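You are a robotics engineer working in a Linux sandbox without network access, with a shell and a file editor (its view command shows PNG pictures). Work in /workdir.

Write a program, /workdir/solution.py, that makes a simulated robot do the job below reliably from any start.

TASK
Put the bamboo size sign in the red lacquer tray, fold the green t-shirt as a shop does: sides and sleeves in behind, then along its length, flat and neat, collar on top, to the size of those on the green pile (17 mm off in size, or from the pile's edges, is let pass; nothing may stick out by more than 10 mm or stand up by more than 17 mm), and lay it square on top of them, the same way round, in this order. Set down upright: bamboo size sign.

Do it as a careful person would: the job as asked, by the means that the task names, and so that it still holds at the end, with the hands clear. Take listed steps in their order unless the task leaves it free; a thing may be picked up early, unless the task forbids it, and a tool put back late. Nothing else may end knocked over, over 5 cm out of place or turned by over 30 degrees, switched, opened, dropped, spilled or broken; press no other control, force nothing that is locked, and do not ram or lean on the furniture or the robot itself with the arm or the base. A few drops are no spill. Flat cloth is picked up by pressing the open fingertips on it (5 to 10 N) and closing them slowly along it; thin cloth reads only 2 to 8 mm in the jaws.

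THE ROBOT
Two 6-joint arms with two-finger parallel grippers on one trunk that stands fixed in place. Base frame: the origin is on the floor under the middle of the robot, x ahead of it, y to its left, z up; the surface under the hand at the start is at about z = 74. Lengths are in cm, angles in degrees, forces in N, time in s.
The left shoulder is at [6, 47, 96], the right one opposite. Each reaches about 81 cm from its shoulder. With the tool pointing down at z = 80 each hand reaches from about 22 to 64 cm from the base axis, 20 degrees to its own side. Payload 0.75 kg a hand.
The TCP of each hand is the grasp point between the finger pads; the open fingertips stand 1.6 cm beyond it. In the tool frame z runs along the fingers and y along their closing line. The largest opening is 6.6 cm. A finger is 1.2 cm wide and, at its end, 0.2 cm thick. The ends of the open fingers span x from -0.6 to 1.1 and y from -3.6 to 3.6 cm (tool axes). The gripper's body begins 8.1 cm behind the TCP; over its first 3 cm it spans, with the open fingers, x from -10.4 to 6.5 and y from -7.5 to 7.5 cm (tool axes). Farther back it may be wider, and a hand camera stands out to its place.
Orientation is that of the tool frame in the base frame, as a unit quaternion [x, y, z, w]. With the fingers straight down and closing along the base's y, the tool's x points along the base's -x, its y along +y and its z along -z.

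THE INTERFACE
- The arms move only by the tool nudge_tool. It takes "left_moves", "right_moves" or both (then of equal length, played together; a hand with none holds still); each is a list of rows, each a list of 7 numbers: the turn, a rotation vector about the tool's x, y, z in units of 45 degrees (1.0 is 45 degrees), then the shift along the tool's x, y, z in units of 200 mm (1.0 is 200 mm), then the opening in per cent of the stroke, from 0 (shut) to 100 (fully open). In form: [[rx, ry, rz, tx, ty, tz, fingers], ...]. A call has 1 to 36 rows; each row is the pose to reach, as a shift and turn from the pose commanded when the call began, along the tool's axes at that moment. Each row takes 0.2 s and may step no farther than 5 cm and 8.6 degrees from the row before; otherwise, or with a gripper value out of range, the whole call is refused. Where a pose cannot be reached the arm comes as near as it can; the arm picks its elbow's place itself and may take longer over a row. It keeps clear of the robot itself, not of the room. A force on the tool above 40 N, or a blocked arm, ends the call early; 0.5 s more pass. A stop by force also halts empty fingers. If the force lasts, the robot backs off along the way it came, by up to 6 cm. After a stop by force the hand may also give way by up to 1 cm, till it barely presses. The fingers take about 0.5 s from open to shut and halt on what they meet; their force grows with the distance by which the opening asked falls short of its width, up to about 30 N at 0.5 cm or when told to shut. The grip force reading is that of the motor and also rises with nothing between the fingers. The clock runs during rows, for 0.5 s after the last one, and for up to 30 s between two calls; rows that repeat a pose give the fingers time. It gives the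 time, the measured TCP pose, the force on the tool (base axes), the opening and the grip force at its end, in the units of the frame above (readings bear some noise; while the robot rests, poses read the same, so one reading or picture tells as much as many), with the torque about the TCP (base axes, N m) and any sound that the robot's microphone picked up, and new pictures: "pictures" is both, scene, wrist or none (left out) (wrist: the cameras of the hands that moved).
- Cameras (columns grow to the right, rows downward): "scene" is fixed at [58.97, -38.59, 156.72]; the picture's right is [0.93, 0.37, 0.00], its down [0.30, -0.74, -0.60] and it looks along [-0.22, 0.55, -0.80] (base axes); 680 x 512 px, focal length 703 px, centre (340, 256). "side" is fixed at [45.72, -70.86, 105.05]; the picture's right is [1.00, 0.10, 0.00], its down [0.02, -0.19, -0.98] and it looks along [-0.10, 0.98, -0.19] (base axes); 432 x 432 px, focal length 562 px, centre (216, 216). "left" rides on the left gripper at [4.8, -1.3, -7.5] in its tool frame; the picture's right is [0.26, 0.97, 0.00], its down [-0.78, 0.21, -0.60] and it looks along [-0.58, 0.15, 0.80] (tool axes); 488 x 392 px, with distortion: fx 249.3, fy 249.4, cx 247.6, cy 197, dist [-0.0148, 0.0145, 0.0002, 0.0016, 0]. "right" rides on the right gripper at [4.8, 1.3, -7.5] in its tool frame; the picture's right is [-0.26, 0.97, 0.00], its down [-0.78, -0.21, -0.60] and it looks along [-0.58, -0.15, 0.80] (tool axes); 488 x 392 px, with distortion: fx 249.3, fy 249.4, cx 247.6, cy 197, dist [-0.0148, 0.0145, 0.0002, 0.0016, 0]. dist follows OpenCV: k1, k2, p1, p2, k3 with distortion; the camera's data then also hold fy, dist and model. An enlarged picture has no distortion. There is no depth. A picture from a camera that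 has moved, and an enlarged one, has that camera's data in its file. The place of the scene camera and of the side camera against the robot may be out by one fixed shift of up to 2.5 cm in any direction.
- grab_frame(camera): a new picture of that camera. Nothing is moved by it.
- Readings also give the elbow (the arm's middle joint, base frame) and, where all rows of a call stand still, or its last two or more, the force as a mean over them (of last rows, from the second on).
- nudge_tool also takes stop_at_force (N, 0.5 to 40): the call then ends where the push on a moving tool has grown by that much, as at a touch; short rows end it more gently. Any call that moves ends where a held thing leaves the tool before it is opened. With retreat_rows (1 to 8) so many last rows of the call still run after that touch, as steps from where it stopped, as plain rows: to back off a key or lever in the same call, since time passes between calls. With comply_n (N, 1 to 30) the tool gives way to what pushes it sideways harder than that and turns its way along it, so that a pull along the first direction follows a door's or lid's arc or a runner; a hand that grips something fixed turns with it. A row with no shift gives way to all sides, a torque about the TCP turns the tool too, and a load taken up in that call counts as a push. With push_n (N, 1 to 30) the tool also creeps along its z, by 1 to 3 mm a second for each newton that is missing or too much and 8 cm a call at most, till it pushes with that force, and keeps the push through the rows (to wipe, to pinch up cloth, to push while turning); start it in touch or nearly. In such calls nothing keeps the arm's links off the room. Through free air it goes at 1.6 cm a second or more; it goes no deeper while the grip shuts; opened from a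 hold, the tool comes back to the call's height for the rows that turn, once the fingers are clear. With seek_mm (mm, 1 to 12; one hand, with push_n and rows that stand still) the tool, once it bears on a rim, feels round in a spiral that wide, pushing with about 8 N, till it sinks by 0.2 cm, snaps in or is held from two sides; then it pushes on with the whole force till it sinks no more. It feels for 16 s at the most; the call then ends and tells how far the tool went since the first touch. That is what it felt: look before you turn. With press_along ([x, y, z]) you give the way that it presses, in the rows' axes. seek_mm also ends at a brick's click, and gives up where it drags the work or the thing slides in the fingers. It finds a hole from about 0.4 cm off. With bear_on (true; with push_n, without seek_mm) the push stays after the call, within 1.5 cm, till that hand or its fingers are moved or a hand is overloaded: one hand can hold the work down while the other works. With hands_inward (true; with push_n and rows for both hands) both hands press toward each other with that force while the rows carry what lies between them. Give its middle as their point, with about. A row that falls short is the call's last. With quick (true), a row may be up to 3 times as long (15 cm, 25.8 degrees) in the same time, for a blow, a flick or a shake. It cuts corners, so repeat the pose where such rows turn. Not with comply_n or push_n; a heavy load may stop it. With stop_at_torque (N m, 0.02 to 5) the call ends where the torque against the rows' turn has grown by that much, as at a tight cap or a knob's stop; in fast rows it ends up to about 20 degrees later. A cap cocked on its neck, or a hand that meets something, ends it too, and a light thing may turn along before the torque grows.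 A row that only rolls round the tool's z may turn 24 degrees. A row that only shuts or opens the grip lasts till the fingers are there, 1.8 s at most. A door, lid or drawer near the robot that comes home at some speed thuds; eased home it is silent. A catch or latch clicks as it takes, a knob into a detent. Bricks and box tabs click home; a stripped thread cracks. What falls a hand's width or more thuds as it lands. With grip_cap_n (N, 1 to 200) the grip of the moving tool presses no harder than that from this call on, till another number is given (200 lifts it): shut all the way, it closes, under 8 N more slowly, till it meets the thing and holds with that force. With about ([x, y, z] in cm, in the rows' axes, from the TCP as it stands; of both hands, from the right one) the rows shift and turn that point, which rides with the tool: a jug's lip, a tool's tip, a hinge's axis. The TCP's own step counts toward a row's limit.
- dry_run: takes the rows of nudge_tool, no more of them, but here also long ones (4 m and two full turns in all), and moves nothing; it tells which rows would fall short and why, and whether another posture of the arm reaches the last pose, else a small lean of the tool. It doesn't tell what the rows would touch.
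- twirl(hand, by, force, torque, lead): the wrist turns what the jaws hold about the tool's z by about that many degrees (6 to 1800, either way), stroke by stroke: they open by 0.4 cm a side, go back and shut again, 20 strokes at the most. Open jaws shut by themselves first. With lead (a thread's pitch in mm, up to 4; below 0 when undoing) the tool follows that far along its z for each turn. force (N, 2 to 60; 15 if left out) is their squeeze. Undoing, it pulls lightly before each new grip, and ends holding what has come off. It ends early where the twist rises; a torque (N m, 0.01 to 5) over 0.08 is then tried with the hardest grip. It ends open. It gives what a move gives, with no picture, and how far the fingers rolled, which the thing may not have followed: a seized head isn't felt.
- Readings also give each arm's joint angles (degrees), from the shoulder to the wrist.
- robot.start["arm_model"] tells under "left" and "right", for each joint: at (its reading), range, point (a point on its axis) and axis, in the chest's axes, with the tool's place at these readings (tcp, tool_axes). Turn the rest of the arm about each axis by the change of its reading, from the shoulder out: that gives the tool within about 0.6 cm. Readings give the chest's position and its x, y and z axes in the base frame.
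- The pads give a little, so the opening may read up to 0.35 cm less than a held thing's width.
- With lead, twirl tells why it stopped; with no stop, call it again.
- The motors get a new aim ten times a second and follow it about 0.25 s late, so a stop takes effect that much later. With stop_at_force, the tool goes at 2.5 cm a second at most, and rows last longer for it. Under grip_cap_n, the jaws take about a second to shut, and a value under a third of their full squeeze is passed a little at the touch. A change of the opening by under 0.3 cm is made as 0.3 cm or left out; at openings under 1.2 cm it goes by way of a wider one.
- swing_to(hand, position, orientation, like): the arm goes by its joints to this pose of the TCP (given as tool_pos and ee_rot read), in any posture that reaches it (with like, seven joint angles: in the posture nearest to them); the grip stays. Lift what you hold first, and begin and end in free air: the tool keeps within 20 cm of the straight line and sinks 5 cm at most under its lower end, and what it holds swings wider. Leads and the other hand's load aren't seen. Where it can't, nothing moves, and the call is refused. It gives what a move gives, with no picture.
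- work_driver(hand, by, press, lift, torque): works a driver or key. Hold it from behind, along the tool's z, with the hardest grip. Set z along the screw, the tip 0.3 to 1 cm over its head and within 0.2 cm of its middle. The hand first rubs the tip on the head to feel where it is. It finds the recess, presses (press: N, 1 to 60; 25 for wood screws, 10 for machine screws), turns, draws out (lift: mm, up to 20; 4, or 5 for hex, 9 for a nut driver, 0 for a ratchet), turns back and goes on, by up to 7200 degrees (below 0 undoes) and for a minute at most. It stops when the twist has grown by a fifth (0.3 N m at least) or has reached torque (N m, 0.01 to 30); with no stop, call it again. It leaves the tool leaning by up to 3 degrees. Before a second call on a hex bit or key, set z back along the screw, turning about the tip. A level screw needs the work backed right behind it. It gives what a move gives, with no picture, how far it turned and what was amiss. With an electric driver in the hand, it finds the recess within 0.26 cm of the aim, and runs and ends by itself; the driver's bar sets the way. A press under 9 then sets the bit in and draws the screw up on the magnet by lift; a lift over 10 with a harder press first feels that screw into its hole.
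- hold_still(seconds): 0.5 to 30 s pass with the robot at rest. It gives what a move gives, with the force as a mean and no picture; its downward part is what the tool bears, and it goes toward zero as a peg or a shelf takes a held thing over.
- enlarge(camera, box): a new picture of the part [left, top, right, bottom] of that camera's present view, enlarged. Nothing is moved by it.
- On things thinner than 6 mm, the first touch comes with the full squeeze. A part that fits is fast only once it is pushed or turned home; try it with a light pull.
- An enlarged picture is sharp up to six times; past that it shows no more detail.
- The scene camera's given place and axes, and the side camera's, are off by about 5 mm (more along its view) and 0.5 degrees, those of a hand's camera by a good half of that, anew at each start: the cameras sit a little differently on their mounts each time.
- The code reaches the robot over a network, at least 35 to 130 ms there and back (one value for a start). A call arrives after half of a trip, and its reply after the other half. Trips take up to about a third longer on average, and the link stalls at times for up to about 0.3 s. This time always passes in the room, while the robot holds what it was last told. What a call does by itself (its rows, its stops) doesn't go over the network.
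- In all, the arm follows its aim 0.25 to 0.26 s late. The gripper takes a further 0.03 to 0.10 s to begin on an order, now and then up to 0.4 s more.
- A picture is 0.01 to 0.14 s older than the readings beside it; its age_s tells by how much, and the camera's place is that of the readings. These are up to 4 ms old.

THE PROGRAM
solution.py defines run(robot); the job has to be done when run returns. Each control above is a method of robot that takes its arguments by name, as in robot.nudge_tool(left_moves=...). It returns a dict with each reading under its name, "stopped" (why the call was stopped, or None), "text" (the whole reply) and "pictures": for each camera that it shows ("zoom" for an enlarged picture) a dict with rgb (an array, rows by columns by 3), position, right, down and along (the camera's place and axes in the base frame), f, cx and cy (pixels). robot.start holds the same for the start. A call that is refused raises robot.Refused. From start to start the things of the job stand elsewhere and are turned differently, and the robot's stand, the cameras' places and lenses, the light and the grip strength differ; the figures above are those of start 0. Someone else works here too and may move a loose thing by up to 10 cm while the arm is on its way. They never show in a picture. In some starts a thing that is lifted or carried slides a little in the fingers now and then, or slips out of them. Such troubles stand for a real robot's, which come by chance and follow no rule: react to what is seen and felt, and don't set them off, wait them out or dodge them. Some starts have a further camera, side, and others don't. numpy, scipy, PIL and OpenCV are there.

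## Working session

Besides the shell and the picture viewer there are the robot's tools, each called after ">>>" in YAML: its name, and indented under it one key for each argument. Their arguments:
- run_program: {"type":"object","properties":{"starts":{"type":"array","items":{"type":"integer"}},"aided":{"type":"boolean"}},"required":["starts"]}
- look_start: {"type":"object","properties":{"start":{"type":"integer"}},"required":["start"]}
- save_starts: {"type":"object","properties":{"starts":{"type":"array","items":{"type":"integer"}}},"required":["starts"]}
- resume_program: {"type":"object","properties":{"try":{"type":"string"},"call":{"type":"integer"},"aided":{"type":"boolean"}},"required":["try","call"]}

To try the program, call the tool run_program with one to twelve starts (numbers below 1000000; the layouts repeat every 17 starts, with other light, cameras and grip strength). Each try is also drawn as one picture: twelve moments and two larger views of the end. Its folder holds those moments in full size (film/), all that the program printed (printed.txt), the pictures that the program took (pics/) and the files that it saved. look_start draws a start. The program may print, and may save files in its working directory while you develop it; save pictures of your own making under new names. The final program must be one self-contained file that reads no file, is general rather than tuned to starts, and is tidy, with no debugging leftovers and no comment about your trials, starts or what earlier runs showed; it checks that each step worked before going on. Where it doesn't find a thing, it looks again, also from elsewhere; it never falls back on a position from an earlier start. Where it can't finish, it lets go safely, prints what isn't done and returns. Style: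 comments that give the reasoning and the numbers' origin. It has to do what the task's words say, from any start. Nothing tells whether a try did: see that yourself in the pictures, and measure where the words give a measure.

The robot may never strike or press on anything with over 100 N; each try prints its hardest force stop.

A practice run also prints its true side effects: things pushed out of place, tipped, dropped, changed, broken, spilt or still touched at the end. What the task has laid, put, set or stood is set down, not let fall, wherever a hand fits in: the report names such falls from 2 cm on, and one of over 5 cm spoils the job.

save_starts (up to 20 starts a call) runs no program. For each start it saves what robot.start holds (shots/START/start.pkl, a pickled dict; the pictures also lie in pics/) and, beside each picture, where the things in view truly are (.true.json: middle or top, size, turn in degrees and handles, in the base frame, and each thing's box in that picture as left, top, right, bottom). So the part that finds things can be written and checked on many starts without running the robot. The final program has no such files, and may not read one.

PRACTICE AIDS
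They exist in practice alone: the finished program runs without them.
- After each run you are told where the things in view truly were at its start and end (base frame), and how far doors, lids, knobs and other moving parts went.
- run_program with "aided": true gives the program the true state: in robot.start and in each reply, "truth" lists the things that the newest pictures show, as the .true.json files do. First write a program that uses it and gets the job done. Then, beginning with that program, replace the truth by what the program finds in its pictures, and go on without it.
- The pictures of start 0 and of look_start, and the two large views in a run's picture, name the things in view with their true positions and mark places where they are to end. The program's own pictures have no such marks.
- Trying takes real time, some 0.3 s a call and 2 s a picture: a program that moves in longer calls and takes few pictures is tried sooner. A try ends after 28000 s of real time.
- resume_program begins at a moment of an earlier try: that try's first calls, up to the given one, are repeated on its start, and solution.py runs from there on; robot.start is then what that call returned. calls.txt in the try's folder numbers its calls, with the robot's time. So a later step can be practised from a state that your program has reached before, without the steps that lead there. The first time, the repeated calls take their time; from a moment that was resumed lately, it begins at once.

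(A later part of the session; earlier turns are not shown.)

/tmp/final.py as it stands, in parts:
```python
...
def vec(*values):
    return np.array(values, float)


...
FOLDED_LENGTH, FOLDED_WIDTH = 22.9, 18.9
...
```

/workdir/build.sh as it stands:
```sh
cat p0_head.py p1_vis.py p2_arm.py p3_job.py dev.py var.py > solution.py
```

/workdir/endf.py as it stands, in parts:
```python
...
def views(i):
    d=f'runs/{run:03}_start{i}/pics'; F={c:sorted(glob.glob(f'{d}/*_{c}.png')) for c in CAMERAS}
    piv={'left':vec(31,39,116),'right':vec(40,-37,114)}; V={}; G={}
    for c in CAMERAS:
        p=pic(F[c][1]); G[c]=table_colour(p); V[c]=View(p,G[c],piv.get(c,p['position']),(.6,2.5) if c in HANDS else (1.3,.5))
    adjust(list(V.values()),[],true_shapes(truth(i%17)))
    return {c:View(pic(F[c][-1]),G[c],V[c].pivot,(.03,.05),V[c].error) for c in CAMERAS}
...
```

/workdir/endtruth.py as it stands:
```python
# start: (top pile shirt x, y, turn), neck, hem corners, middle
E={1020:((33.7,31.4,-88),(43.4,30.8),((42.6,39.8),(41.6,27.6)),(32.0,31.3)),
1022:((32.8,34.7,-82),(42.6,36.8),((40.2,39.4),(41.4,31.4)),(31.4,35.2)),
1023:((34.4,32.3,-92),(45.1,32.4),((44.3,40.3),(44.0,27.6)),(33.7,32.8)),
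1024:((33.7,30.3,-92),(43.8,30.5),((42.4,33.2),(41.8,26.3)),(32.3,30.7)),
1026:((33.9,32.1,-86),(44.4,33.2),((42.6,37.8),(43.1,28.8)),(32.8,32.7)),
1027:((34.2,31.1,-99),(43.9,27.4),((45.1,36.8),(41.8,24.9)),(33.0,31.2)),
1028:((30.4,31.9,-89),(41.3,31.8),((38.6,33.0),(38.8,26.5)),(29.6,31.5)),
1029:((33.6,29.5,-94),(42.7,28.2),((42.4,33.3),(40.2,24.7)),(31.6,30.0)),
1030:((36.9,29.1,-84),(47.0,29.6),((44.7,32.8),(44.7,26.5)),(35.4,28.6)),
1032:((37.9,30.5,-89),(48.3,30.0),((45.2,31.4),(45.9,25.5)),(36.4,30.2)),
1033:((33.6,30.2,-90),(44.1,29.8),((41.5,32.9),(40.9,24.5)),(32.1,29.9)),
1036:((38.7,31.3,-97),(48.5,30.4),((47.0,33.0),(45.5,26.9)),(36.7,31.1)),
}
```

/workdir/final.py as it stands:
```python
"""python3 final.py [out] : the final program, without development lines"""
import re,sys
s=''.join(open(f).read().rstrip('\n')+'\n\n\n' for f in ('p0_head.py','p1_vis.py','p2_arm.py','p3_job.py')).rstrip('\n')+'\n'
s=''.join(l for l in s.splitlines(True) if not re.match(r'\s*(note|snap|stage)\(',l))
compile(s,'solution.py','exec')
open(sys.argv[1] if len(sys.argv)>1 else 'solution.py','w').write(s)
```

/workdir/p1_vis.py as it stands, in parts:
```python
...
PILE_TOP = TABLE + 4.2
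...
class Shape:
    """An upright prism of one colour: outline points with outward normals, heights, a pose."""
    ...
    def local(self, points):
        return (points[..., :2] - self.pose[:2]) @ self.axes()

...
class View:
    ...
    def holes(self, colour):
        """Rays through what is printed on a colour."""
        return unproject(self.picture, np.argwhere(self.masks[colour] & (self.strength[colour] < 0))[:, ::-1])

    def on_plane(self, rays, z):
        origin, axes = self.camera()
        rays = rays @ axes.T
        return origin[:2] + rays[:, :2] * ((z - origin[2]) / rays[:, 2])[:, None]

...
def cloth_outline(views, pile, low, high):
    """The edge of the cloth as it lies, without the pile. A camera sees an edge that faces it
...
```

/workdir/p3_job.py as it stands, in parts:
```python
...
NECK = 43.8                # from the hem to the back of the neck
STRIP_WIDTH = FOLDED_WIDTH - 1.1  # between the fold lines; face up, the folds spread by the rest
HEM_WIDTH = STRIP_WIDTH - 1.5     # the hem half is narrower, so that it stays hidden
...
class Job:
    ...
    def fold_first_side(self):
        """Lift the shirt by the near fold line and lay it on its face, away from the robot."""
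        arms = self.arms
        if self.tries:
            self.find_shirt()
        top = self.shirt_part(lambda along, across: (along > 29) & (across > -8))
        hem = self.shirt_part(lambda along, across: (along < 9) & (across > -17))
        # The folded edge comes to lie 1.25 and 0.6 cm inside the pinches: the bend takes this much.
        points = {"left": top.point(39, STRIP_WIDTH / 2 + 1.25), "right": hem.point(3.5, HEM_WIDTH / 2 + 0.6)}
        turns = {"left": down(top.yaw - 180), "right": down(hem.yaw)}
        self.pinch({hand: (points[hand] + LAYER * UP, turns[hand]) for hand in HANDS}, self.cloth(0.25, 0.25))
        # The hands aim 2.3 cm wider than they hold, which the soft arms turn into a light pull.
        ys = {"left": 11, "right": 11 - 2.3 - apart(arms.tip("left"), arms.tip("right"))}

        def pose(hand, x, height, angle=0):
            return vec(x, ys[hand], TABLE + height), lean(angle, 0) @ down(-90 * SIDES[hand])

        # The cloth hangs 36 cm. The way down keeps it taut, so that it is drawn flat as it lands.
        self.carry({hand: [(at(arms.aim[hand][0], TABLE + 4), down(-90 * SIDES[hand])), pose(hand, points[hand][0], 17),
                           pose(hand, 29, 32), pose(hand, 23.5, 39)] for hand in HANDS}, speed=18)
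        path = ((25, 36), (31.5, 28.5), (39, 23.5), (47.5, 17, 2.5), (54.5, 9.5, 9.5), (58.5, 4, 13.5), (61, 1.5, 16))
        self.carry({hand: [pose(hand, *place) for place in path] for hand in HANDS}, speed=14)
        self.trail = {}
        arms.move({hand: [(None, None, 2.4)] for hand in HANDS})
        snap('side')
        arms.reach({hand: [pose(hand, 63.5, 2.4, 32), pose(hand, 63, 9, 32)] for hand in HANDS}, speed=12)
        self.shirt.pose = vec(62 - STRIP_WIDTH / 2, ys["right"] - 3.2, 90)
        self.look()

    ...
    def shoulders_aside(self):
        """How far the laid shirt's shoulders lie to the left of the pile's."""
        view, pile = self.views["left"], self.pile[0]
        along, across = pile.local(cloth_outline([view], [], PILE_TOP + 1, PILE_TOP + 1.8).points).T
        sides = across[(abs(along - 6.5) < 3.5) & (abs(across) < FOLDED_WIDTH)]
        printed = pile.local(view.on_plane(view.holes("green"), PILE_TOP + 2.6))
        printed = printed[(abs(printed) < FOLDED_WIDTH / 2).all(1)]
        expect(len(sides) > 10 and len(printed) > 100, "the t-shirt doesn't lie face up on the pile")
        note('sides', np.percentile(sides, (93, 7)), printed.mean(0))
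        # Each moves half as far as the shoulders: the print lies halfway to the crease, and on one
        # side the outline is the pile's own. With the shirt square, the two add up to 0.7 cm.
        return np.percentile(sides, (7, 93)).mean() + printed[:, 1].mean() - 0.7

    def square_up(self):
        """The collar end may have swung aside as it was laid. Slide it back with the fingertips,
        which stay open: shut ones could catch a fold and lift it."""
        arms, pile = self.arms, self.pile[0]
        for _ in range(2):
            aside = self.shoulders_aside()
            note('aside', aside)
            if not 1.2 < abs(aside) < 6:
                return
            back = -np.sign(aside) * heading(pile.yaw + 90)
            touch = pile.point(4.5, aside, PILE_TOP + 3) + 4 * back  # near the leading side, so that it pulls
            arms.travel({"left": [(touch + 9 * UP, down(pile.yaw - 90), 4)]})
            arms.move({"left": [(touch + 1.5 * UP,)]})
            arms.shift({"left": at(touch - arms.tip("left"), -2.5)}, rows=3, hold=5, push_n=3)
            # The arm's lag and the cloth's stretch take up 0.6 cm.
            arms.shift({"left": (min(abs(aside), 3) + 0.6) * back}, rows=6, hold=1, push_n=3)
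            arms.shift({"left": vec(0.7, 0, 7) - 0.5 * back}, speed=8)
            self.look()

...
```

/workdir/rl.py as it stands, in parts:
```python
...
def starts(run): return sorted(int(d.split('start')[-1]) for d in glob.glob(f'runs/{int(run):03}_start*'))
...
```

```bash
cd /workdir && S=14 python3 endf.py 26 4 left; nproc; cat runs/026_start1020/calls.txt | tail -30 | cut -c1-160
```

```text
1020 neck [ 9.7 -0.9] hem [9.2 8.1] [ 7.8 -4.1] mid [-1.7 -0. ] outline along [-12.4  10.8] across [-10.4  11.2]
1022 neck [10.   0.7] hem [8.  3.6] [ 8.1 -4.5] mid [-1.3  0.7] outline along [-11.5  11.2] across [-9.  10.1]
1023 neck [10.7  0.5] hem [9.6 8.3] [ 9.8 -4.4] mid [-0.7  0.5] outline along [-11.2  11.5] across [-9.7 11.3]
1024 neck [10.1  0.6] hem [8.6 3.2] [ 8.2 -3.7] mid [-1.4  0.4] outline along [-11.9  10.7] across [-9.3 10.1]
1026 neck [10.6  0.4] hem [9.1 5.1] [ 8.9 -3.9] mid [-1.1  0.7] outline along [-11.3  11.4] across [-8.9 10.9]
1027 neck [10.2 -2.1] hem [9.9 7.3] [ 8.5 -4.9] mid [-1.2 -0.1] outline along [-11.8  11.3] across [-10.5  10.5]
1028 neck [10.9 -0.3] hem [8.2 1. ] [ 8.3 -5.5] mid [-0.8 -0.4] outline along [-9.1 11.7] across [-10.    9.6]
1029 neck [ 9.2 -0.7] hem [8.5 4.4] [ 6.9 -4.3] mid [-2.   0.4] outline along [-12.5  10.5] across [-10.6  10.2]
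1030 neck [10.1 -0.6] hem [8.1 2.9] [ 7.5 -3.4] mid [-1.5 -0.3] outline along [-12.1  11.2] across [-9.6  9.9]
1032 neck [10.4 -0.7] hem [7.3 0.8] [ 7.9 -5.1] mid [-1.5 -0.3] outline along [-11.8  11.2] across [-9.6  9.3]
1033 neck [10.5 -0.4] hem [7.9 2.7] [ 7.3 -5.7] mid [-1.5 -0.3] outline along [-12.2  11.3] across [-9.9  9.7]
1036 neck [9.8 0.3] hem [8.  2.7] [ 7.3 -3.5] mid [-2.  -0.4] outline along [-12.3  10.4] across [-9.6  9.3]
2
115 160.2 s nudge_tool
116 160.3 s grab_frame
117 160.4 s grab_frame
118 163.0 s nudge_tool
119 165.4 s nudge_tool
120 166.2 s nudge_tool
121 173.2 s nudge_tool
122 174.2 s nudge_tool
123 177.6 s nudge_tool
124 178.8 s nudge_tool
125 181.0 s nudge_tool
126 182.8 s nudge_tool
127 183.8 s nudge_tool
128 185.0 s nudge_tool
129 186.2 s nudge_tool
130 188.9 s nudge_tool
131 190.5 s nudge_tool
132 191.7 s nudge_tool
133 194.3 s nudge_tool
134 194.4 s grab_frame
135 194.5 s grab_frame
136 194.6 s grab_frame
137 197.2 s nudge_tool
138 198.6 s nudge_tool
139 202.6 s nudge_tool
140 204.0 s nudge_tool
141 207.0 s nudge_tool
142 207.1 s grab_frame
143 207.2 s grab_frame
144 207.3 s grab_frame
```

View /workdir/v/a.jpg

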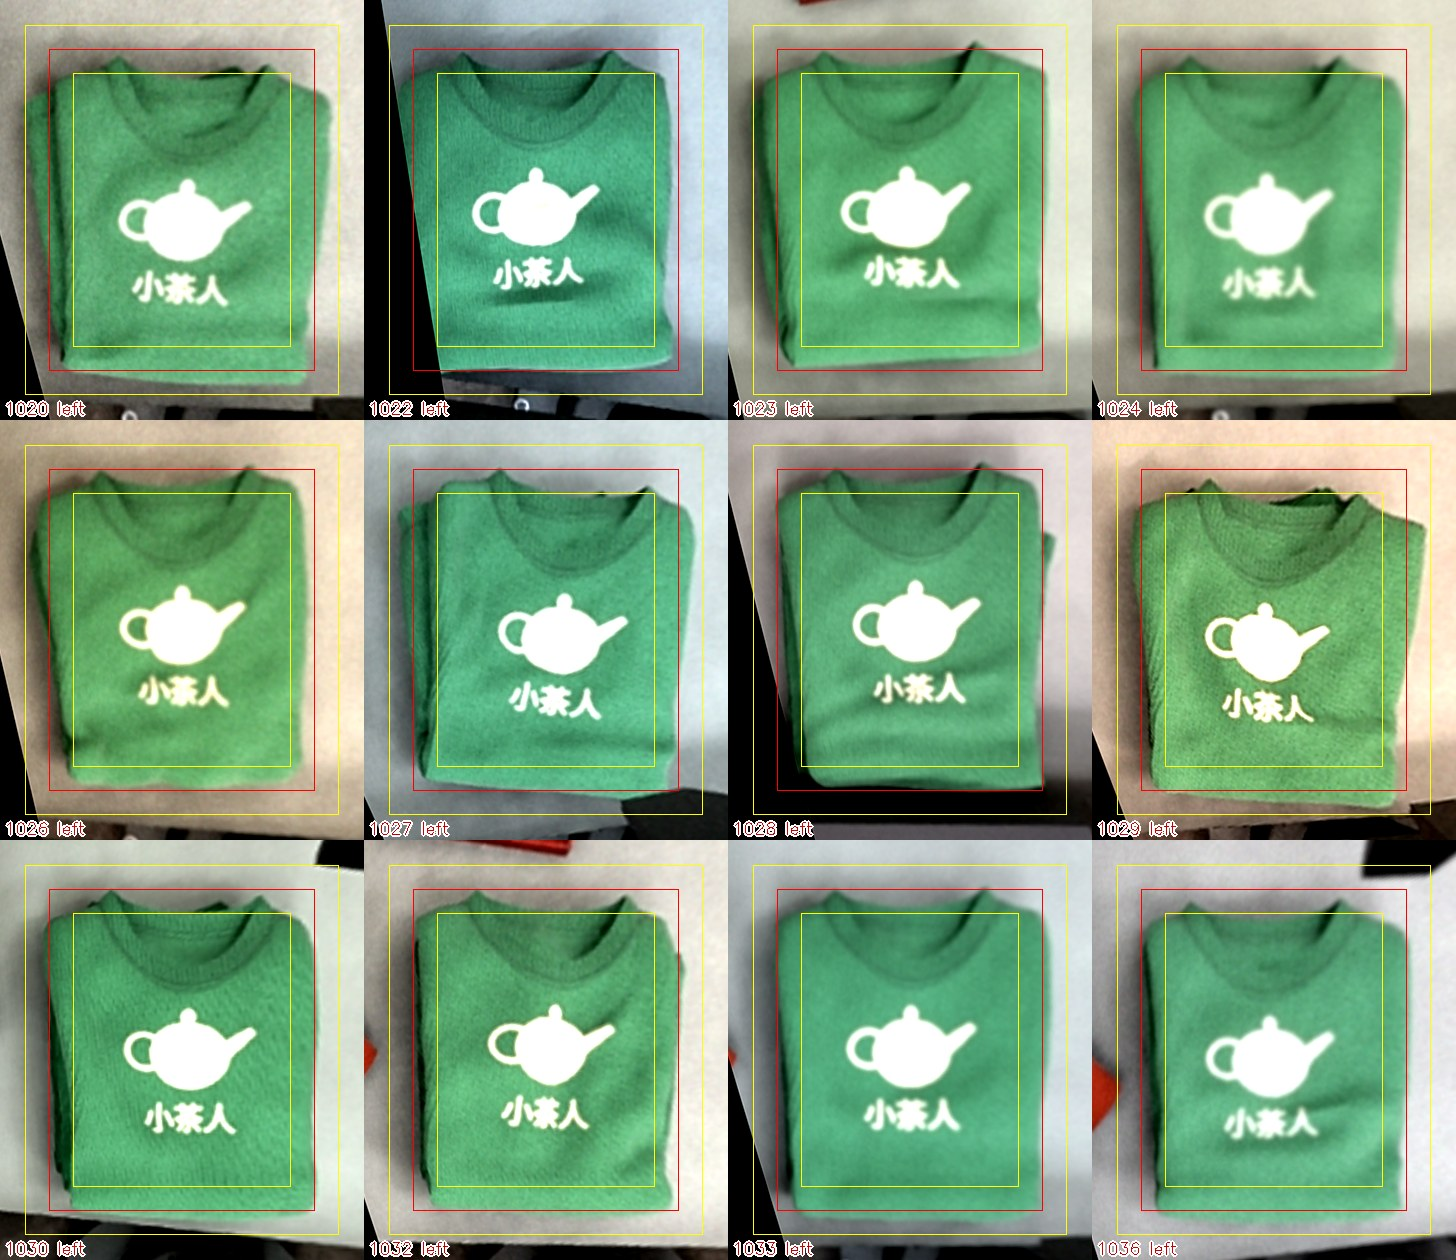

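```bash
cd /workdir && cat > t72.py <<'EOF'
import sys
src=open('endf.py').read().split('for i in list(map')[0]
exec(src)
for i in starts(run):
    pl=Shape('green',np.zeros((1,2)),0,[0],vec(*E[i][0])+(0,0,90)); v=views(i)['left']
    a,b=pl.local(cloth_outline([v],[],PILE_TOP+1,PILE_TOP+1.8).points).T
    s=b[(abs(a-6.5)<3.5)&(abs(b)<19)]
    p=pl.local(v.on_plane(v.holes('green'),PILE_TOP+2.6)); p=p[(abs(p)<9.45).all(1)]
    l,r=np.percentile(s,(93,7))
    m=p.mean(0); up=p[p[:,0]>m[0]-2.2]; lo=p[p[:,0]<m[0]-2.2]
    d=up.mean(0)-lo.mean(0)
    print(i,'neck %5.1f'%pl.local(vec(*E[i][1]))[1],'l %.1f r %.1f print %.2f aside %.2f  tilt %.1f'%(l,r,m[1],(l+r)/2+m[1]-.7,np.degrees(np.arctan2(d[1],d[0]))), len(open(f'runs/{run:03}_start{i}/calls.txt').readlines()))
EOF
python3 t72.py 26
```

```text
1020 neck  -0.9 l 11.1 r -10.2 print 0.56 aside 0.29  tilt -5.1 144
1022 neck   0.7 l 9.8 r -8.7 print 1.17 aside 1.00  tilt 1.7 144
1023 neck   0.5 l 11.3 r -9.6 print 0.74 aside 0.92  tilt 2.3 144
1024 neck   0.6 l 10.0 r -9.1 print 1.02 aside 0.80  tilt -1.9 144
1026 neck   0.4 l 10.8 r -8.6 print 0.49 aside 0.89  tilt -2.3 152
1027 neck  -2.1 l 10.5 r -10.2 print -0.44 aside -1.01  tilt -6.7 144
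1028 neck  -0.3 l 9.5 r -9.8 print 0.11 aside -0.75  tilt 0.7 143
1029 neck  -0.7 l 10.2 r -10.4 print 1.12 aside 0.32  tilt -2.4 153
1030 neck  -0.6 l 9.9 r -9.3 print 0.16 aside -0.25  tilt -2.2 154
1032 neck  -0.7 l 9.3 r -9.4 print 0.37 aside -0.36  tilt -5.5 155
1033 neck  -0.4 l 9.7 r -9.8 print 0.53 aside -0.19  tilt -0.6 144
1036 neck   0.3 l 9.0 r -9.4 print 0.80 aside -0.11  tilt -1.7 145
```

```bash
cd /workdir && cp p3_job.py old/p3_job_026.py && python3 - <<'EOF'
s=open('p3_job.py').read()
def r(a,b):
    global s
    assert s.count(a)==1,a
    s=s.replace(a,b)
r("STRIP_WIDTH = FOLDED_WIDTH - 1.1  #","STRIP_WIDTH = FOLDED_WIDTH - 1.5  #")
r("HEM_WIDTH / 2 + 0.6)}","HEM_WIDTH / 2 + 0.45)}")
r("1.25 and 0.6 cm inside","1.25 and 0.45 cm inside")
r("the two add up to 0.7 cm.","the two add up to 0.9 cm.")
r("printed[:, 1].mean() - 0.7","printed[:, 1].mean() - 0.9")
r("if not 1.2 < abs(aside) < 6","if not 1.1 < abs(aside) < 6")
open('p3_job.py','w').write(s)
EOF
sh build.sh; timeout 400 python3 mock.py q 0 8 10 | tail -12; python3 final.py; cp solution.py old/final_027.py; diff old/final_026.py solution.py; awk 'length>120' solution.py
```

```text
0 sim time 185 {'move_sign l wall': 1.3, 'turn_strip l platform': 1.7, 'fold_in_half l table': 0.9, 'fold_in_half r table': 1.5, 'lay_on_pile hands': 1.7, 'lay_on_pile l pile': 0.9}
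8 sim time 186 {'turn_shirt l platform': 1.1, 'turn_shirt r platform': 1.3, 'turn_strip l platform': 1.7, 'fold_in_half l table': 0.9, 'fold_in_half r table': 1.5, 'fetch_pile l platform': 1.7, 'lay_on_pile hands': 1.7, 'lay_on_pile l jump': 1.4, 'lay_on_pile l pile': 1.6}
10 sim time 185 {'fold_in_half l table': 0.9, 'fold_in_half l pile': 0.5, 'fold_in_half r table': 1.5, 'lay_on_pile hands': 1.7, 'lay_on_pile l pile': 0.6}
594c594
< STRIP_WIDTH = FOLDED_WIDTH - 1.1  # between the fold lines; face up, the folds spread by the rest
---
> STRIP_WIDTH = FOLDED_WIDTH - 1.5  # between the fold lines; face up, the folds spread by the rest
992,993c992,993
<         # The folded edge comes to lie 1.25 and 0.6 cm inside the pinches: the bend takes this much.
<         points = {"left": top.point(39, STRIP_WIDTH / 2 + 1.25), "right": hem.point(3.5, HEM_WIDTH / 2 + 0.6)}
---
>         # The folded edge comes to lie 1.25 and 0.45 cm inside the pinches: the bend takes this much.
>         points = {"left": top.point(39, STRIP_WIDTH / 2 + 1.25), "right": hem.point(3.5, HEM_WIDTH / 2 + 0.45)}
1244,1245c1244,1245
<         # side the outline is the pile's own. With the shirt square, the two add up to 0.7 cm.
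<         return np.percentile(sides, (7, 93)).mean() + printed[:, 1].mean() - 0.7
---
>         # side the outline is the pile's own. With the shirt square, the two add up to 0.9 cm.
>         return np.percentile(sides, (7, 93)).mean() + printed[:, 1].mean() - 0.9
1253c1253
<             if not 1.2 < abs(aside) < 6:
---
>             if not 1.1 < abs(aside) < 6:
        return self.pivot + self.error[:3] + turn @ (self.picture["position"] - self.pivot), turn @ axes_of(self.picture)
        return self.move({hand: [self.within_reach(hand, *pose) for pose in way] for hand, way in ways.items()}, **options)
                           about(UP, twist * s) @ lean(8 - (8 + angle) * s, out + 180) @ turn) for s in np.arange(1, 9) / 8]
        self.carry(raised({hand: lift[hand] + across[hand] for hand in HANDS}, "left", (0, 0, 0, 1.2, 1.4, 0)), speed=10)
        self.let_go({"left": -3.2 * heading(pile.yaw) + 0.6 * UP, "right": -2.8 * heading(pile.yaw) + 2.1 * UP}, opening=3)
```

>>> run_program:
  starts: [1021,1025,1031,1034,1035,1122,1125,1128,1129,1130,1131,1134]

```text
start 1021: the program ran to its end; ended at 196 s after 144 calls; force stops 0; side effects: none; picture: runs/027_start1021/film.png
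truly, at the start (base frame, cm): bamboo size sign middle [32.7, 29.7, 80.9], turned -89.0 degrees; red lacquer tray top [58.6, 30.2, 74.5], turned -65.0 degrees; green t-shirt middle [46.5, -10.8, 74.2], its own corners (two of the hem, then the upper outer ends) [[23.5, 6.0, 74.2], [23.2, -27.2, 74.2], [57.8, -36.1, 74.3], [58.2, 14.3, 74.3]], the middle of its top edge [66.8, -11.0, 74.2], 100% lying open; folded green t-shirt middle [33.0, 30.0, 77.1], turned -93.0 degrees; folded green t-shirt middle [34.0, 28.9, 75.0], turned -96.0 degrees; lacquer tray middle [58.6, 30.2, 74.6], turned -65.0 degrees; tea towel middle [37.4, 53.1, 75.4], its own corners [[40.0, 51.5, 74.1], [45.5, 47.7, 74.1], [32.6, 45.9, 74.1], [26.9, 62.8, 74.7]], 37% lying open
truly, at the end (base frame, cm): bamboo size sign middle [58.9, 29.8, 77.2], turned -63.0 degrees; red lacquer tray top [58.6, 30.2, 74.5], turned -65.0 degrees; green t-shirt middle [31.8, 29.8, 79.4], its own corners (two of the hem, then the upper outer ends) [[41.9, 31.1, 78.7], [41.9, 25.1, 78.9], [33.8, 35.5, 79.1], [36.2, 24.1, 80.1]], the middle of its top edge [43.0, 29.6, 78.5], 26% lying open; folded green t-shirt middle [33.5, 29.0, 77.1], turned -93.0 degrees; folded green t-shirt middle [34.6, 28.7, 75.0], turned -94.0 degrees

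start 1025: the program ran to its end; ended at 199 s after 143 calls; force stops 0; side effects: none; picture: runs/027_start1025/film.png
truly, at the start (base frame, cm): bamboo size sign middle [32.7, 32.5, 80.9], turned -82.0 degrees; red lacquer tray top [59.1, 37.2, 74.5], turned -91.0 degrees; green t-shirt middle [48.6, -7.7, 74.2], its own corners (two of the hem, then the upper outer ends) [[27.1, 11.1, 74.2], [24.0, -22.1, 74.2], [57.7, -33.8, 74.3], [62.4, 16.4, 74.3]], the middle of its top edge [68.8, -9.5, 74.2], 100% lying open; folded green t-shirt middle [33.0, 32.9, 77.1], turned -86.0 degrees; folded green t-shirt middle [34.4, 32.4, 75.0], turned -88.0 degrees; lacquer tray middle [59.1, 37.2, 74.6], turned -91.0 degrees; tea towel middle [37.4, 58.1, 75.4], its own corners [[40.0, 56.5, 74.1], [45.5, 52.7, 74.1], [32.6, 50.9, 74.1], [26.9, 67.8, 74.7]], 37% lying open
truly, at the end (base frame, cm): bamboo size sign middle [59.9, 37.1, 77.2], turned -91.0 degrees; red lacquer tray top [59.1, 37.2, 74.5], turned -91.0 degrees; green t-shirt middle [31.2, 32.1, 79.5], its own corners (two of the hem, then the upper outer ends) [[41.5, 35.5, 78.8], [39.5, 30.5, 78.9], [33.9, 37.3, 79.1], [37.8, 26.1, 80.2]], the middle of its top edge [42.6, 31.7, 78.3], 26% lying open; folded green t-shirt middle [33.3, 32.9, 77.1], turned -87.0 degrees; folded green t-shirt middle [34.9, 33.3, 75.0], turned -87.0 degrees

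start 1031: the program ran to its end; ended at 198 s after 152 calls; force stops 0; side effects: none; picture: runs/027_start1031/film.png
truly, at the start (base frame, cm): bamboo size sign middle [32.4, 30.2, 80.9], turned -88.0 degrees; red lacquer tray top [60.3, 30.7, 74.5], turned -63.0 degrees; green t-shirt middle [47.9, -5.9, 74.2], its own corners (two of the hem, then the upper outer ends) [[25.9, 12.2, 74.2], [23.7, -21.1, 74.2], [57.7, -31.9, 74.3], [61.0, 18.5, 74.3]], the middle of its top edge [68.2, -7.2, 74.2], 100% lying open; folded green t-shirt middle [32.7, 30.5, 77.1], turned -92.0 degrees; folded green t-shirt middle [33.7, 29.5, 75.0], turned -94.0 degrees; lacquer tray middle [60.3, 30.7, 74.6], turned -63.0 degrees; tea towel middle [37.4, 58.1, 75.4], its own corners [[40.0, 56.5, 74.1], [45.5, 52.7, 74.1], [32.6, 50.9, 74.1], [26.9, 67.8, 74.7]], 37% lying open
truly, at the end (base frame, cm): bamboo size sign middle [60.5, 30.6, 77.2], turned -63.0 degrees; red lacquer tray top [60.3, 30.7, 74.5], turned -63.0 degrees; green t-shirt middle [31.3, 30.1, 79.3], its own corners (two of the hem, then the upper outer ends) [[41.0, 32.0, 78.9], [39.6, 26.6, 79.0], [34.0, 35.5, 79.4], [38.0, 25.0, 79.8]], the middle of its top edge [43.2, 30.0, 78.3], 28% lying open; folded green t-shirt middle [33.0, 30.1, 77.1], turned -93.0 degrees; folded green t-shirt middle [34.1, 29.6, 75.0], turned -94.0 degrees

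start 1034: the program ran to its end; ended at 195 s after 145 calls; force stops 0; side effects: none; picture: runs/027_start1034/film.png
truly, at the start (base frame, cm): bamboo size sign middle [32.4, 29.8, 80.9], turned -86.0 degrees; red lacquer tray top [60.6, 32.0, 74.5], turned -56.0 degrees; green t-shirt middle [45.6, -6.8, 74.2], its own corners (two of the hem, then the upper outer ends) [[25.0, 12.9, 74.2], [20.4, -20.0, 74.2], [53.5, -33.4, 74.3], [60.5, 16.6, 74.3]], the middle of its top edge [65.7, -9.6, 74.2], 100% lying open; folded green t-shirt middle [32.7, 30.1, 77.1], turned -89.0 degrees; folded green t-shirt middle [33.8, 29.3, 75.0], turned -92.0 degrees; lacquer tray middle [60.6, 32.0, 74.6], turned -56.0 degrees; tea towel middle [37.4, 58.1, 75.4], its own corners [[40.0, 56.5, 74.1], [45.5, 52.7, 74.1], [32.6, 50.9, 74.1], [26.9, 67.8, 74.7]], 37% lying open
truly, at the end (base frame, cm): bamboo size sign middle [61.1, 32.0, 77.2], turned -56.0 degrees; red lacquer tray top [60.6, 32.0, 74.5], turned -56.0 degrees; green t-shirt middle [32.0, 29.3, 79.4], its own corners (two of the hem, then the upper outer ends) [[41.8, 31.8, 78.6], [41.6, 24.8, 78.7], [35.4, 33.7, 79.2], [37.8, 23.7, 80.4]], the middle of its top edge [42.9, 28.7, 78.3], 26% lying open; folded green t-shirt middle [33.3, 29.8, 77.1], turned -91.0 degrees; folded green t-shirt middle [34.6, 29.9, 75.0], turned -91.0 degrees

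start 1035: the program ran to its end; ended at 192 s after 144 calls; force stops 0; side effects: none; picture: runs/027_start1035/film.png
truly, at the start (base frame, cm): bamboo size sign middle [33.1, 30.0, 80.9], turned -81.0 degrees; red lacquer tray top [54.7, 31.5, 74.5], turned -90.0 degrees; green t-shirt middle [47.1, -12.0, 74.2], its own corners (two of the hem, then the upper outer ends) [[24.9, 5.9, 74.2], [23.1, -27.4, 74.2], [57.2, -37.9, 74.3], [60.0, 12.5, 74.3]], the middle of its top edge [67.4, -13.2, 74.2], 100% lying open; folded green t-shirt middle [33.4, 30.4, 77.1], turned -85.0 degrees; lacquer tray middle [54.7, 31.5, 74.6], turned -90.0 degrees; folded green t-shirt middle [34.8, 30.0, 75.0], turned -87.0 degrees; tea towel middle [37.4, 53.1, 75.4], its own corners [[40.0, 51.5, 74.1], [45.5, 47.7, 74.1], [32.6, 45.9, 74.1], [26.9, 62.8, 74.7]], 37% lying open
truly, at the end (base frame, cm): bamboo size sign middle [54.9, 31.7, 77.2], turned -90.0 degrees; red lacquer tray top [54.7, 31.5, 74.5], turned -90.0 degrees; green t-shirt middle [32.4, 30.2, 79.4], its own corners (two of the hem, then the upper outer ends) [[43.4, 34.2, 79.1], [42.8, 25.7, 78.7], [36.9, 34.3, 79.1], [37.8, 24.4, 79.7]], the middle of its top edge [43.0, 30.5, 79.2], 26% lying open; folded green t-shirt middle [33.9, 30.4, 77.1], turned -88.0 degrees; folded green t-shirt middle [35.7, 30.3, 75.0], turned -88.0 degrees

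start 1122: the program ran to its end; ended at 206 s after 152 calls; force stops 0; side effects: none; picture: runs/027_start1122/film.png
truly, at the start (base frame, cm): bamboo size sign middle [33.2, 31.3, 80.9], turned -83.0 degrees; red lacquer tray top [64.4, 30.9, 74.5], turned -81.0 degrees; green t-shirt middle [44.7, -6.5, 74.2], its own corners (two of the hem, then the upper outer ends) [[21.9, 10.6, 74.2], [21.2, -22.7, 74.2], [55.7, -32.0, 74.3], [56.7, 18.5, 74.3]], the middle of its top edge [65.0, -6.9, 74.2], 100% lying open; folded green t-shirt middle [33.5, 31.7, 77.1], turned -87.0 degrees; folded green t-shirt middle [34.7, 31.1, 75.0], turned -90.0 degrees; lacquer tray middle [64.4, 30.9, 74.6], turned -81.0 degrees; tea towel middle [37.4, 58.1, 75.4], its own corners [[40.0, 56.5, 74.1], [45.5, 52.7, 74.1], [32.6, 50.9, 74.1], [26.9, 67.8, 74.7]], 37% lying open
truly, at the end (base frame, cm): bamboo size sign middle [64.9, 30.7, 77.2], turned -69.0 degrees; red lacquer tray top [64.4, 30.9, 74.5], turned -81.0 degrees; green t-shirt middle [32.3, 31.5, 79.3], its own corners (two of the hem, then the upper outer ends) [[42.9, 36.1, 78.3], [42.1, 27.8, 78.5], [34.7, 37.1, 79.1], [38.4, 26.0, 79.8]], the middle of its top edge [43.5, 32.4, 78.3], 27% lying open; folded green t-shirt middle [33.7, 31.3, 77.1], turned -89.0 degrees; folded green t-shirt middle [35.1, 31.5, 75.0], turned -89.0 degrees

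start 1125: the program ran to its end; ended at 213 s after 150 calls; force stops 0; side effects: none; picture: runs/027_start1125/film.png
truly, at the start (base frame, cm): bamboo size sign middle [33.2, 32.7, 80.9], turned -82.0 degrees; red lacquer tray top [57.6, 32.3, 74.5], turned -81.0 degrees; green t-shirt middle [47.0, -6.0, 74.2], its own corners (two of the hem, then the upper outer ends) [[25.9, 13.2, 74.2], [22.1, -19.9, 74.2], [55.6, -32.3, 74.3], [61.2, 17.8, 74.3]], the middle of its top edge [67.2, -8.2, 74.2], 100% lying open; folded green t-shirt middle [33.5, 33.0, 77.1], turned -86.0 degrees; folded green t-shirt middle [34.8, 32.5, 75.0], turned -89.0 degrees; lacquer tray middle [57.6, 32.3, 74.6], turned -81.0 degrees; tea towel middle [37.4, 58.1, 75.4], its own corners [[40.0, 56.5, 74.1], [45.5, 52.7, 74.1], [32.6, 50.9, 74.1], [26.9, 67.8, 74.7]], 37% lying open
truly, at the end (base frame, cm): bamboo size sign middle [58.0, 33.0, 77.2], turned -84.0 degrees; red lacquer tray top [57.6, 32.3, 74.5], turned -81.0 degrees; green t-shirt middle [33.0, 32.7, 79.4], its own corners (two of the hem, then the upper outer ends) [[42.5, 36.1, 78.7], [41.6, 28.1, 79.0], [36.0, 38.2, 79.0], [37.6, 26.3, 80.0]], the middle of its top edge [44.6, 32.6, 78.3], 27% lying open; folded green t-shirt middle [34.5, 32.5, 77.1], turned -92.0 degrees; folded green t-shirt middle [35.7, 32.1, 75.0], turned -93.0 degrees

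start 1128: the program ran to its end; ended at 197 s after 144 calls; force stops 0; side effects: none; picture: runs/027_start1128/film.png
truly, at the start (base frame, cm): bamboo size sign middle [33.4, 32.3, 80.9], turned -81.0 degrees; red lacquer tray top [58.5, 34.1, 74.5], turned -100.0 degrees; green t-shirt middle [47.4, -5.6, 74.2], its own corners (two of the hem, then the upper outer ends) [[25.5, 12.8, 74.2], [23.1, -20.4, 74.2], [57.0, -31.5, 74.3], [60.5, 18.7, 74.3]], the middle of its top edge [67.6, -7.0, 74.2], 100% lying open; folded green t-shirt middle [33.7, 32.6, 77.1], turned -85.0 degrees; folded green t-shirt middle [35.0, 32.2, 75.0], turned -87.0 degrees; lacquer tray middle [58.5, 34.1, 74.6], turned -100.0 degrees; tea towel middle [37.4, 58.1, 75.4], its own corners [[40.0, 56.5, 74.1], [45.5, 52.7, 74.1], [32.6, 50.9, 74.1], [26.9, 67.8, 74.7]], 37% lying open
truly, at the end (base frame, cm): bamboo size sign middle [59.2, 34.3, 77.2], turned -98.0 degrees; red lacquer tray top [58.5, 34.1, 74.5], turned -100.0 degrees; green t-shirt middle [33.0, 32.0, 79.4], its own corners (two of the hem, then the upper outer ends) [[42.9, 34.8, 78.8], [42.7, 27.2, 79.3], [37.1, 36.5, 79.2], [39.3, 26.7, 79.9]], the middle of its top edge [44.4, 32.7, 78.6], 27% lying open; folded green t-shirt middle [33.9, 32.0, 77.1], turned -85.0 degrees; folded green t-shirt middle [35.2, 32.5, 75.0], turned -86.0 degrees

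start 1129: the program ran to its end; ended at 248 s after 181 calls; force stops 0; side effects: none; picture: runs/027_start1129/film.png
truly, at the start (base frame, cm): bamboo size sign middle [33.0, 31.4, 80.9], turned -90.0 degrees; red lacquer tray top [62.0, 36.7, 74.5], turned -90.0 degrees; green t-shirt middle [45.7, -7.1, 74.2], its own corners (two of the hem, then the upper outer ends) [[25.3, 12.9, 74.2], [20.3, -20.0, 74.2], [53.2, -33.8, 74.3], [60.9, 16.1, 74.3]], the middle of its top edge [65.8, -10.2, 74.2], 100% lying open; folded green t-shirt middle [33.3, 31.7, 77.1], turned -94.0 degrees; folded green t-shirt middle [34.3, 30.4, 75.0], turned -97.0 degrees; lacquer tray middle [62.0, 36.7, 74.6], turned -90.0 degrees; tea towel middle [37.4, 58.1, 75.4], its own corners [[40.0, 56.5, 74.1], [45.5, 52.7, 74.1], [32.6, 50.9, 74.1], [26.9, 67.8, 74.7]], 37% lying open
truly, at the end (base frame, cm): bamboo size sign middle [62.2, 36.1, 77.2], turned -82.0 degrees; red lacquer tray top [62.0, 36.7, 74.5], turned -90.0 degrees; green t-shirt middle [32.4, 30.9, 79.4], its own corners (two of the hem, then the upper outer ends) [[44.1, 33.2, 79.3], [41.9, 23.5, 79.1], [35.7, 34.8, 79.0], [36.1, 24.8, 79.6]], the middle of its top edge [43.5, 30.5, 79.3], 27% lying open; folded green t-shirt middle [34.2, 30.7, 77.1], turned -99.0 degrees; folded green t-shirt middle [35.2, 29.7, 75.0], turned -100.0 degrees
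Trying again: the jaws haven't got it.
Trying again: the jaws haven't got it.

start 1130: the program ran to its end; ended at 213 s after 153 calls; force stops 0; side effects: none; picture: runs/027_start1130/film.png
truly, at the start (base frame, cm): bamboo size sign middle [28.7, 32.2, 80.9], turned -86.0 degrees; red lacquer tray top [55.6, 29.4, 74.5], turned -85.0 degrees; green t-shirt middle [41.5, -6.7, 74.2], its own corners (two of the hem, then the upper outer ends) [[18.7, 10.4, 74.2], [18.0, -22.9, 74.2], [52.5, -32.2, 74.3], [53.5, 18.3, 74.3]], the middle of its top edge [61.8, -7.1, 74.2], 100% lying open; folded green t-shirt middle [29.1, 32.6, 77.1], turned -90.0 degrees; folded green t-shirt middle [30.1, 31.7, 75.0], turned -92.0 degrees; lacquer tray middle [55.6, 29.4, 74.6], turned -85.0 degrees; tea towel middle [32.4, 58.1, 75.4], its own corners [[35.0, 56.5, 74.1], [40.5, 52.7, 74.1], [27.6, 50.9, 74.1], [21.9, 67.8, 74.7]], 37% lying open
truly, at the end (base frame, cm): bamboo size sign middle [56.2, 29.9, 77.2], turned -83.0 degrees; red lacquer tray top [55.6, 29.4, 74.5], turned -85.0 degrees; green t-shirt middle [29.8, 31.6, 79.3], its own corners (two of the hem, then the upper outer ends) [[39.5, 35.0, 78.8], [40.0, 27.1, 78.7], [32.0, 38.8, 79.3], [35.6, 25.8, 80.0]], the middle of its top edge [41.1, 30.8, 78.3], 27% lying open; folded green t-shirt middle [30.5, 31.5, 77.1], turned -89.0 degrees; folded green t-shirt middle [31.6, 31.5, 75.0], turned -89.0 degrees

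start 1131: the program ran to its end; ended at 206 s after 153 calls; force stops 0; side effects: none; picture: runs/027_start1131/film.png
truly, at the start (base frame, cm): bamboo size sign middle [32.8, 29.7, 80.9], turned -90.0 degrees; red lacquer tray top [60.4, 32.7, 74.5], turned -95.0 degrees; green t-shirt middle [47.2, -7.0, 74.2], its own corners (two of the hem, then the upper outer ends) [[25.8, 11.9, 74.2], [22.5, -21.3, 74.2], [56.2, -33.2, 74.3], [61.1, 17.0, 74.3]], the middle of its top edge [67.4, -8.9, 74.2], 100% lying open; folded green t-shirt middle [33.1, 30.0, 77.1], turned -93.0 degrees; folded green t-shirt middle [34.1, 28.8, 75.0], turned -96.0 degrees; lacquer tray middle [60.4, 32.7, 74.6], turned -95.0 degrees; tea towel middle [37.4, 58.1, 75.4], its own corners [[40.0, 56.5, 74.1], [45.5, 52.7, 74.1], [32.6, 50.9, 74.1], [26.9, 67.8, 74.7]], 37% lying open
truly, at the end (base frame, cm): bamboo size sign middle [61.0, 33.0, 77.2], turned -94.0 degrees; red lacquer tray top [60.4, 32.7, 74.5], turned -95.0 degrees; green t-shirt middle [31.7, 29.3, 79.3], its own corners (two of the hem, then the upper outer ends) [[41.6, 31.2, 78.7], [39.9, 24.0, 78.8], [36.6, 33.5, 79.2], [38.0, 25.0, 79.6]], the middle of its top edge [43.2, 29.5, 78.3], 29% lying open; folded green t-shirt middle [33.5, 29.8, 77.1], turned -93.0 degrees; folded green t-shirt middle [34.5, 29.2, 75.0], turned -95.0 degrees

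start 1134: the program ran to its end; ended at 209 s after 163 calls; force stops 0; side effects: none; picture: runs/027_start1134/film.png
truly, at the start (base frame, cm): bamboo size sign middle [38.3, 30.3, 80.9], turned -87.0 degrees; red lacquer tray top [60.5, 34.6, 74.5], turned -98.0 degrees; green t-shirt middle [49.4, -10.7, 74.2], its own corners (two of the hem, then the upper outer ends) [[27.4, 7.4, 74.2], [25.2, -25.8, 74.2], [59.2, -36.7, 74.3], [62.5, 13.7, 74.3]], the middle of its top edge [69.7, -12.1, 74.2], 100% lying open; folded green t-shirt middle [38.7, 30.6, 77.1], turned -91.0 degrees; folded green t-shirt middle [39.7, 29.7, 75.0], turned -93.0 degrees; lacquer tray middle [60.5, 34.6, 74.6], turned -98.0 degrees; tea towel middle [42.4, 53.1, 75.4], its own corners [[45.0, 51.5, 74.1], [50.5, 47.7, 74.1], [37.6, 45.9, 74.1], [31.9, 62.8, 74.7]], 37% lying open
truly, at the end (base frame, cm): bamboo size sign middle [61.2, 34.3, 77.2], turned -95.0 degrees; red lacquer tray top [60.5, 34.6, 74.5], turned -98.0 degrees; green t-shirt middle [36.0, 29.8, 79.4], its own corners (two of the hem, then the upper outer ends) [[45.8, 32.4, 78.4], [44.9, 26.5, 78.7], [38.8, 35.9, 79.1], [40.5, 24.6, 79.4]], the middle of its top edge [47.7, 27.9, 78.3], 27% lying open; folded green t-shirt middle [38.2, 30.2, 77.1], turned -89.0 degrees; folded green t-shirt middle [39.4, 29.9, 75.0], turned -91.0 degrees
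Trying again: the jaws haven't got it.
```

```bash
cd /workdir && cat >> endtruth.py <<'EOF'
E.update({
1021:((33.5,29.0,-93),(43.0,29.6),((41.9,31.1),(41.9,25.1)),(31.8,29.8)),
1025:((33.3,32.9,-87),(42.6,31.7),((41.5,35.5),(39.5,30.5)),(31.2,32.1)),
1031:((33.0,30.1,-93),(43.2,30.0),((41.0,32.0),(39.6,26.6)),(31.3,30.1)),
1034:((33.3,29.8,-91),(42.9,28.7),((41.8,31.8),(41.6,24.8)),(32.0,29.3)),
1035:((33.9,30.4,-88),(43.0,30.5),((43.4,34.2),(42.8,25.7)),(32.4,30.2)),
1122:((33.7,31.3,-89),(43.5,32.4),((42.9,36.1),(42.1,27.8)),(32.3,31.5)),
1125:((34.5,32.5,-92),(44.6,32.6),((42.5,36.1),(41.6,28.1)),(33.0,32.7)),
1128:((33.9,32.0,-85),(44.4,32.7),((42.9,34.8),(42.7,27.2)),(33.0,32.0)),
1129:((34.2,30.7,-99),(43.5,30.5),((44.1,33.2),(41.9,23.5)),(32.4,30.9)),
1130:((30.5,31.5,-89),(41.1,30.8),((39.5,35.0),(40.0,27.1)),(29.8,31.6)),
1131:((33.5,29.8,-93),(43.2,29.5),((41.6,31.2),(39.9,24.0)),(31.7,29.3)),
1134:((38.2,30.2,-89),(47.7,27.9),((45.8,32.4),(44.9,26.5)),(36.0,29.8)),
})
EOF
S=14 python3 endf.py 27 4 left; python3 t72.py 27
```

```text
1021 neck [9.5 1.1] hem [8.3 2.5] [ 8.6 -3.5] mid [-1.7  0.7] outline along [-12.1  10.5] across [-8.5 10.4]
1025 neck [ 9.2 -1.7] hem [8.3 2.2] [ 6.1 -2.7] mid [-2.1 -0.7] outline along [-12.7  10.5] across [-9.9  9.3]
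1031 neck [10.2  0.4] hem [7.9 2.3] [ 6.8 -3.1] mid [-1.7 -0.1] outline along [-12.2  11.3] across [-9.2 10.3]
1034 neck [ 9.6 -0.9] hem [8.5 2.1] [ 8.4 -4.9] mid [-1.3 -0.5] outline along [-11.7  10.8] across [-10.4   9.6]
1035 neck [ 9.1 -0.2] hem [9.6 3.5] [ 8.7 -5. ] mid [-1.5 -0.1] outline along [-12.   10.5] across [-10.7   9.4]
1122 neck [9.8 0.9] hem [9.3 4.6] [ 8.3 -3.6] mid [-1.4  0.2] outline along [-11.7  10.9] across [-8.9 10.4]
1125 neck [10.1  0.5] hem [7.9 3.9] [ 7.2 -4.1] mid [-1.5  0.1] outline along [-12.1  10.8] across [-8.8  9.4]
1128 neck [10.5 -0.2] hem [9.2 2. ] [ 8.3 -5.5] mid [-0.9  0.1] outline along [-11.5  11.5] across [-10.    9.6]
1129 neck [9.2 1.3] hem [9.4 4. ] [ 8.7 -5.9] mid [-1.8 -0.1] outline along [-12.2  10.4] across [-9.8 10.1]
1130 neck [10.6 -0.9] hem [9.1 3.3] [ 9.4 -4.6] mid [-0.7  0.1] outline along [-9.  11.4] across [-9.7  9.4]
1131 neck [9.7 0.2] hem [8.  1.8] [ 6.7 -5.5] mid [-1.8 -0.6] outline along [-12.5  10.5] across [-10.2  10. ]
1134 neck [ 9.5 -2.5] hem [7.6 2.1] [ 6.6 -3.8] mid [-2.2 -0.4] outline along [-12.8  10.9] across [-10.3   9.3]
1021 neck   1.1 l 10.4 r -8.3 print 1.39 aside 1.75  tilt 1.9 144
1025 neck  -1.7 l 9.2 r -9.7 print -0.15 aside -1.08  tilt -3.0 143
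1031 neck   0.4 l 10.2 r -8.7 print 0.61 aside 0.68  tilt -3.0 152
1034 neck  -0.9 l 9.6 r -10.2 print 0.32 aside -0.67  tilt -0.6 145
1035 neck  -0.2 l 9.3 r -10.4 print 1.01 aside -0.23  tilt -4.5 144
1122 neck   0.9 l 10.3 r -8.7 print 0.98 aside 1.10  tilt -0.8 152
1125 neck   0.5 l 9.4 r -8.6 print 0.78 aside 0.51  tilt 2.0 150
1128 neck  -0.2 l 9.6 r -9.9 print 1.24 aside 0.42  tilt -5.0 144
1129 neck   1.3 l 10.0 r -9.4 print 1.41 aside 1.01  tilt 2.2 181
1130 neck  -0.9 l 9.4 r -9.4 print 0.10 aside -0.63  tilt 2.6 153
1131 neck   0.2 l 9.9 r -10.0 print 0.68 aside -0.08  tilt 0.9 153
1134 neck  -2.5 l 9.2 r -10.0 print 0.11 aside -1.02  tilt -10.2 163
```

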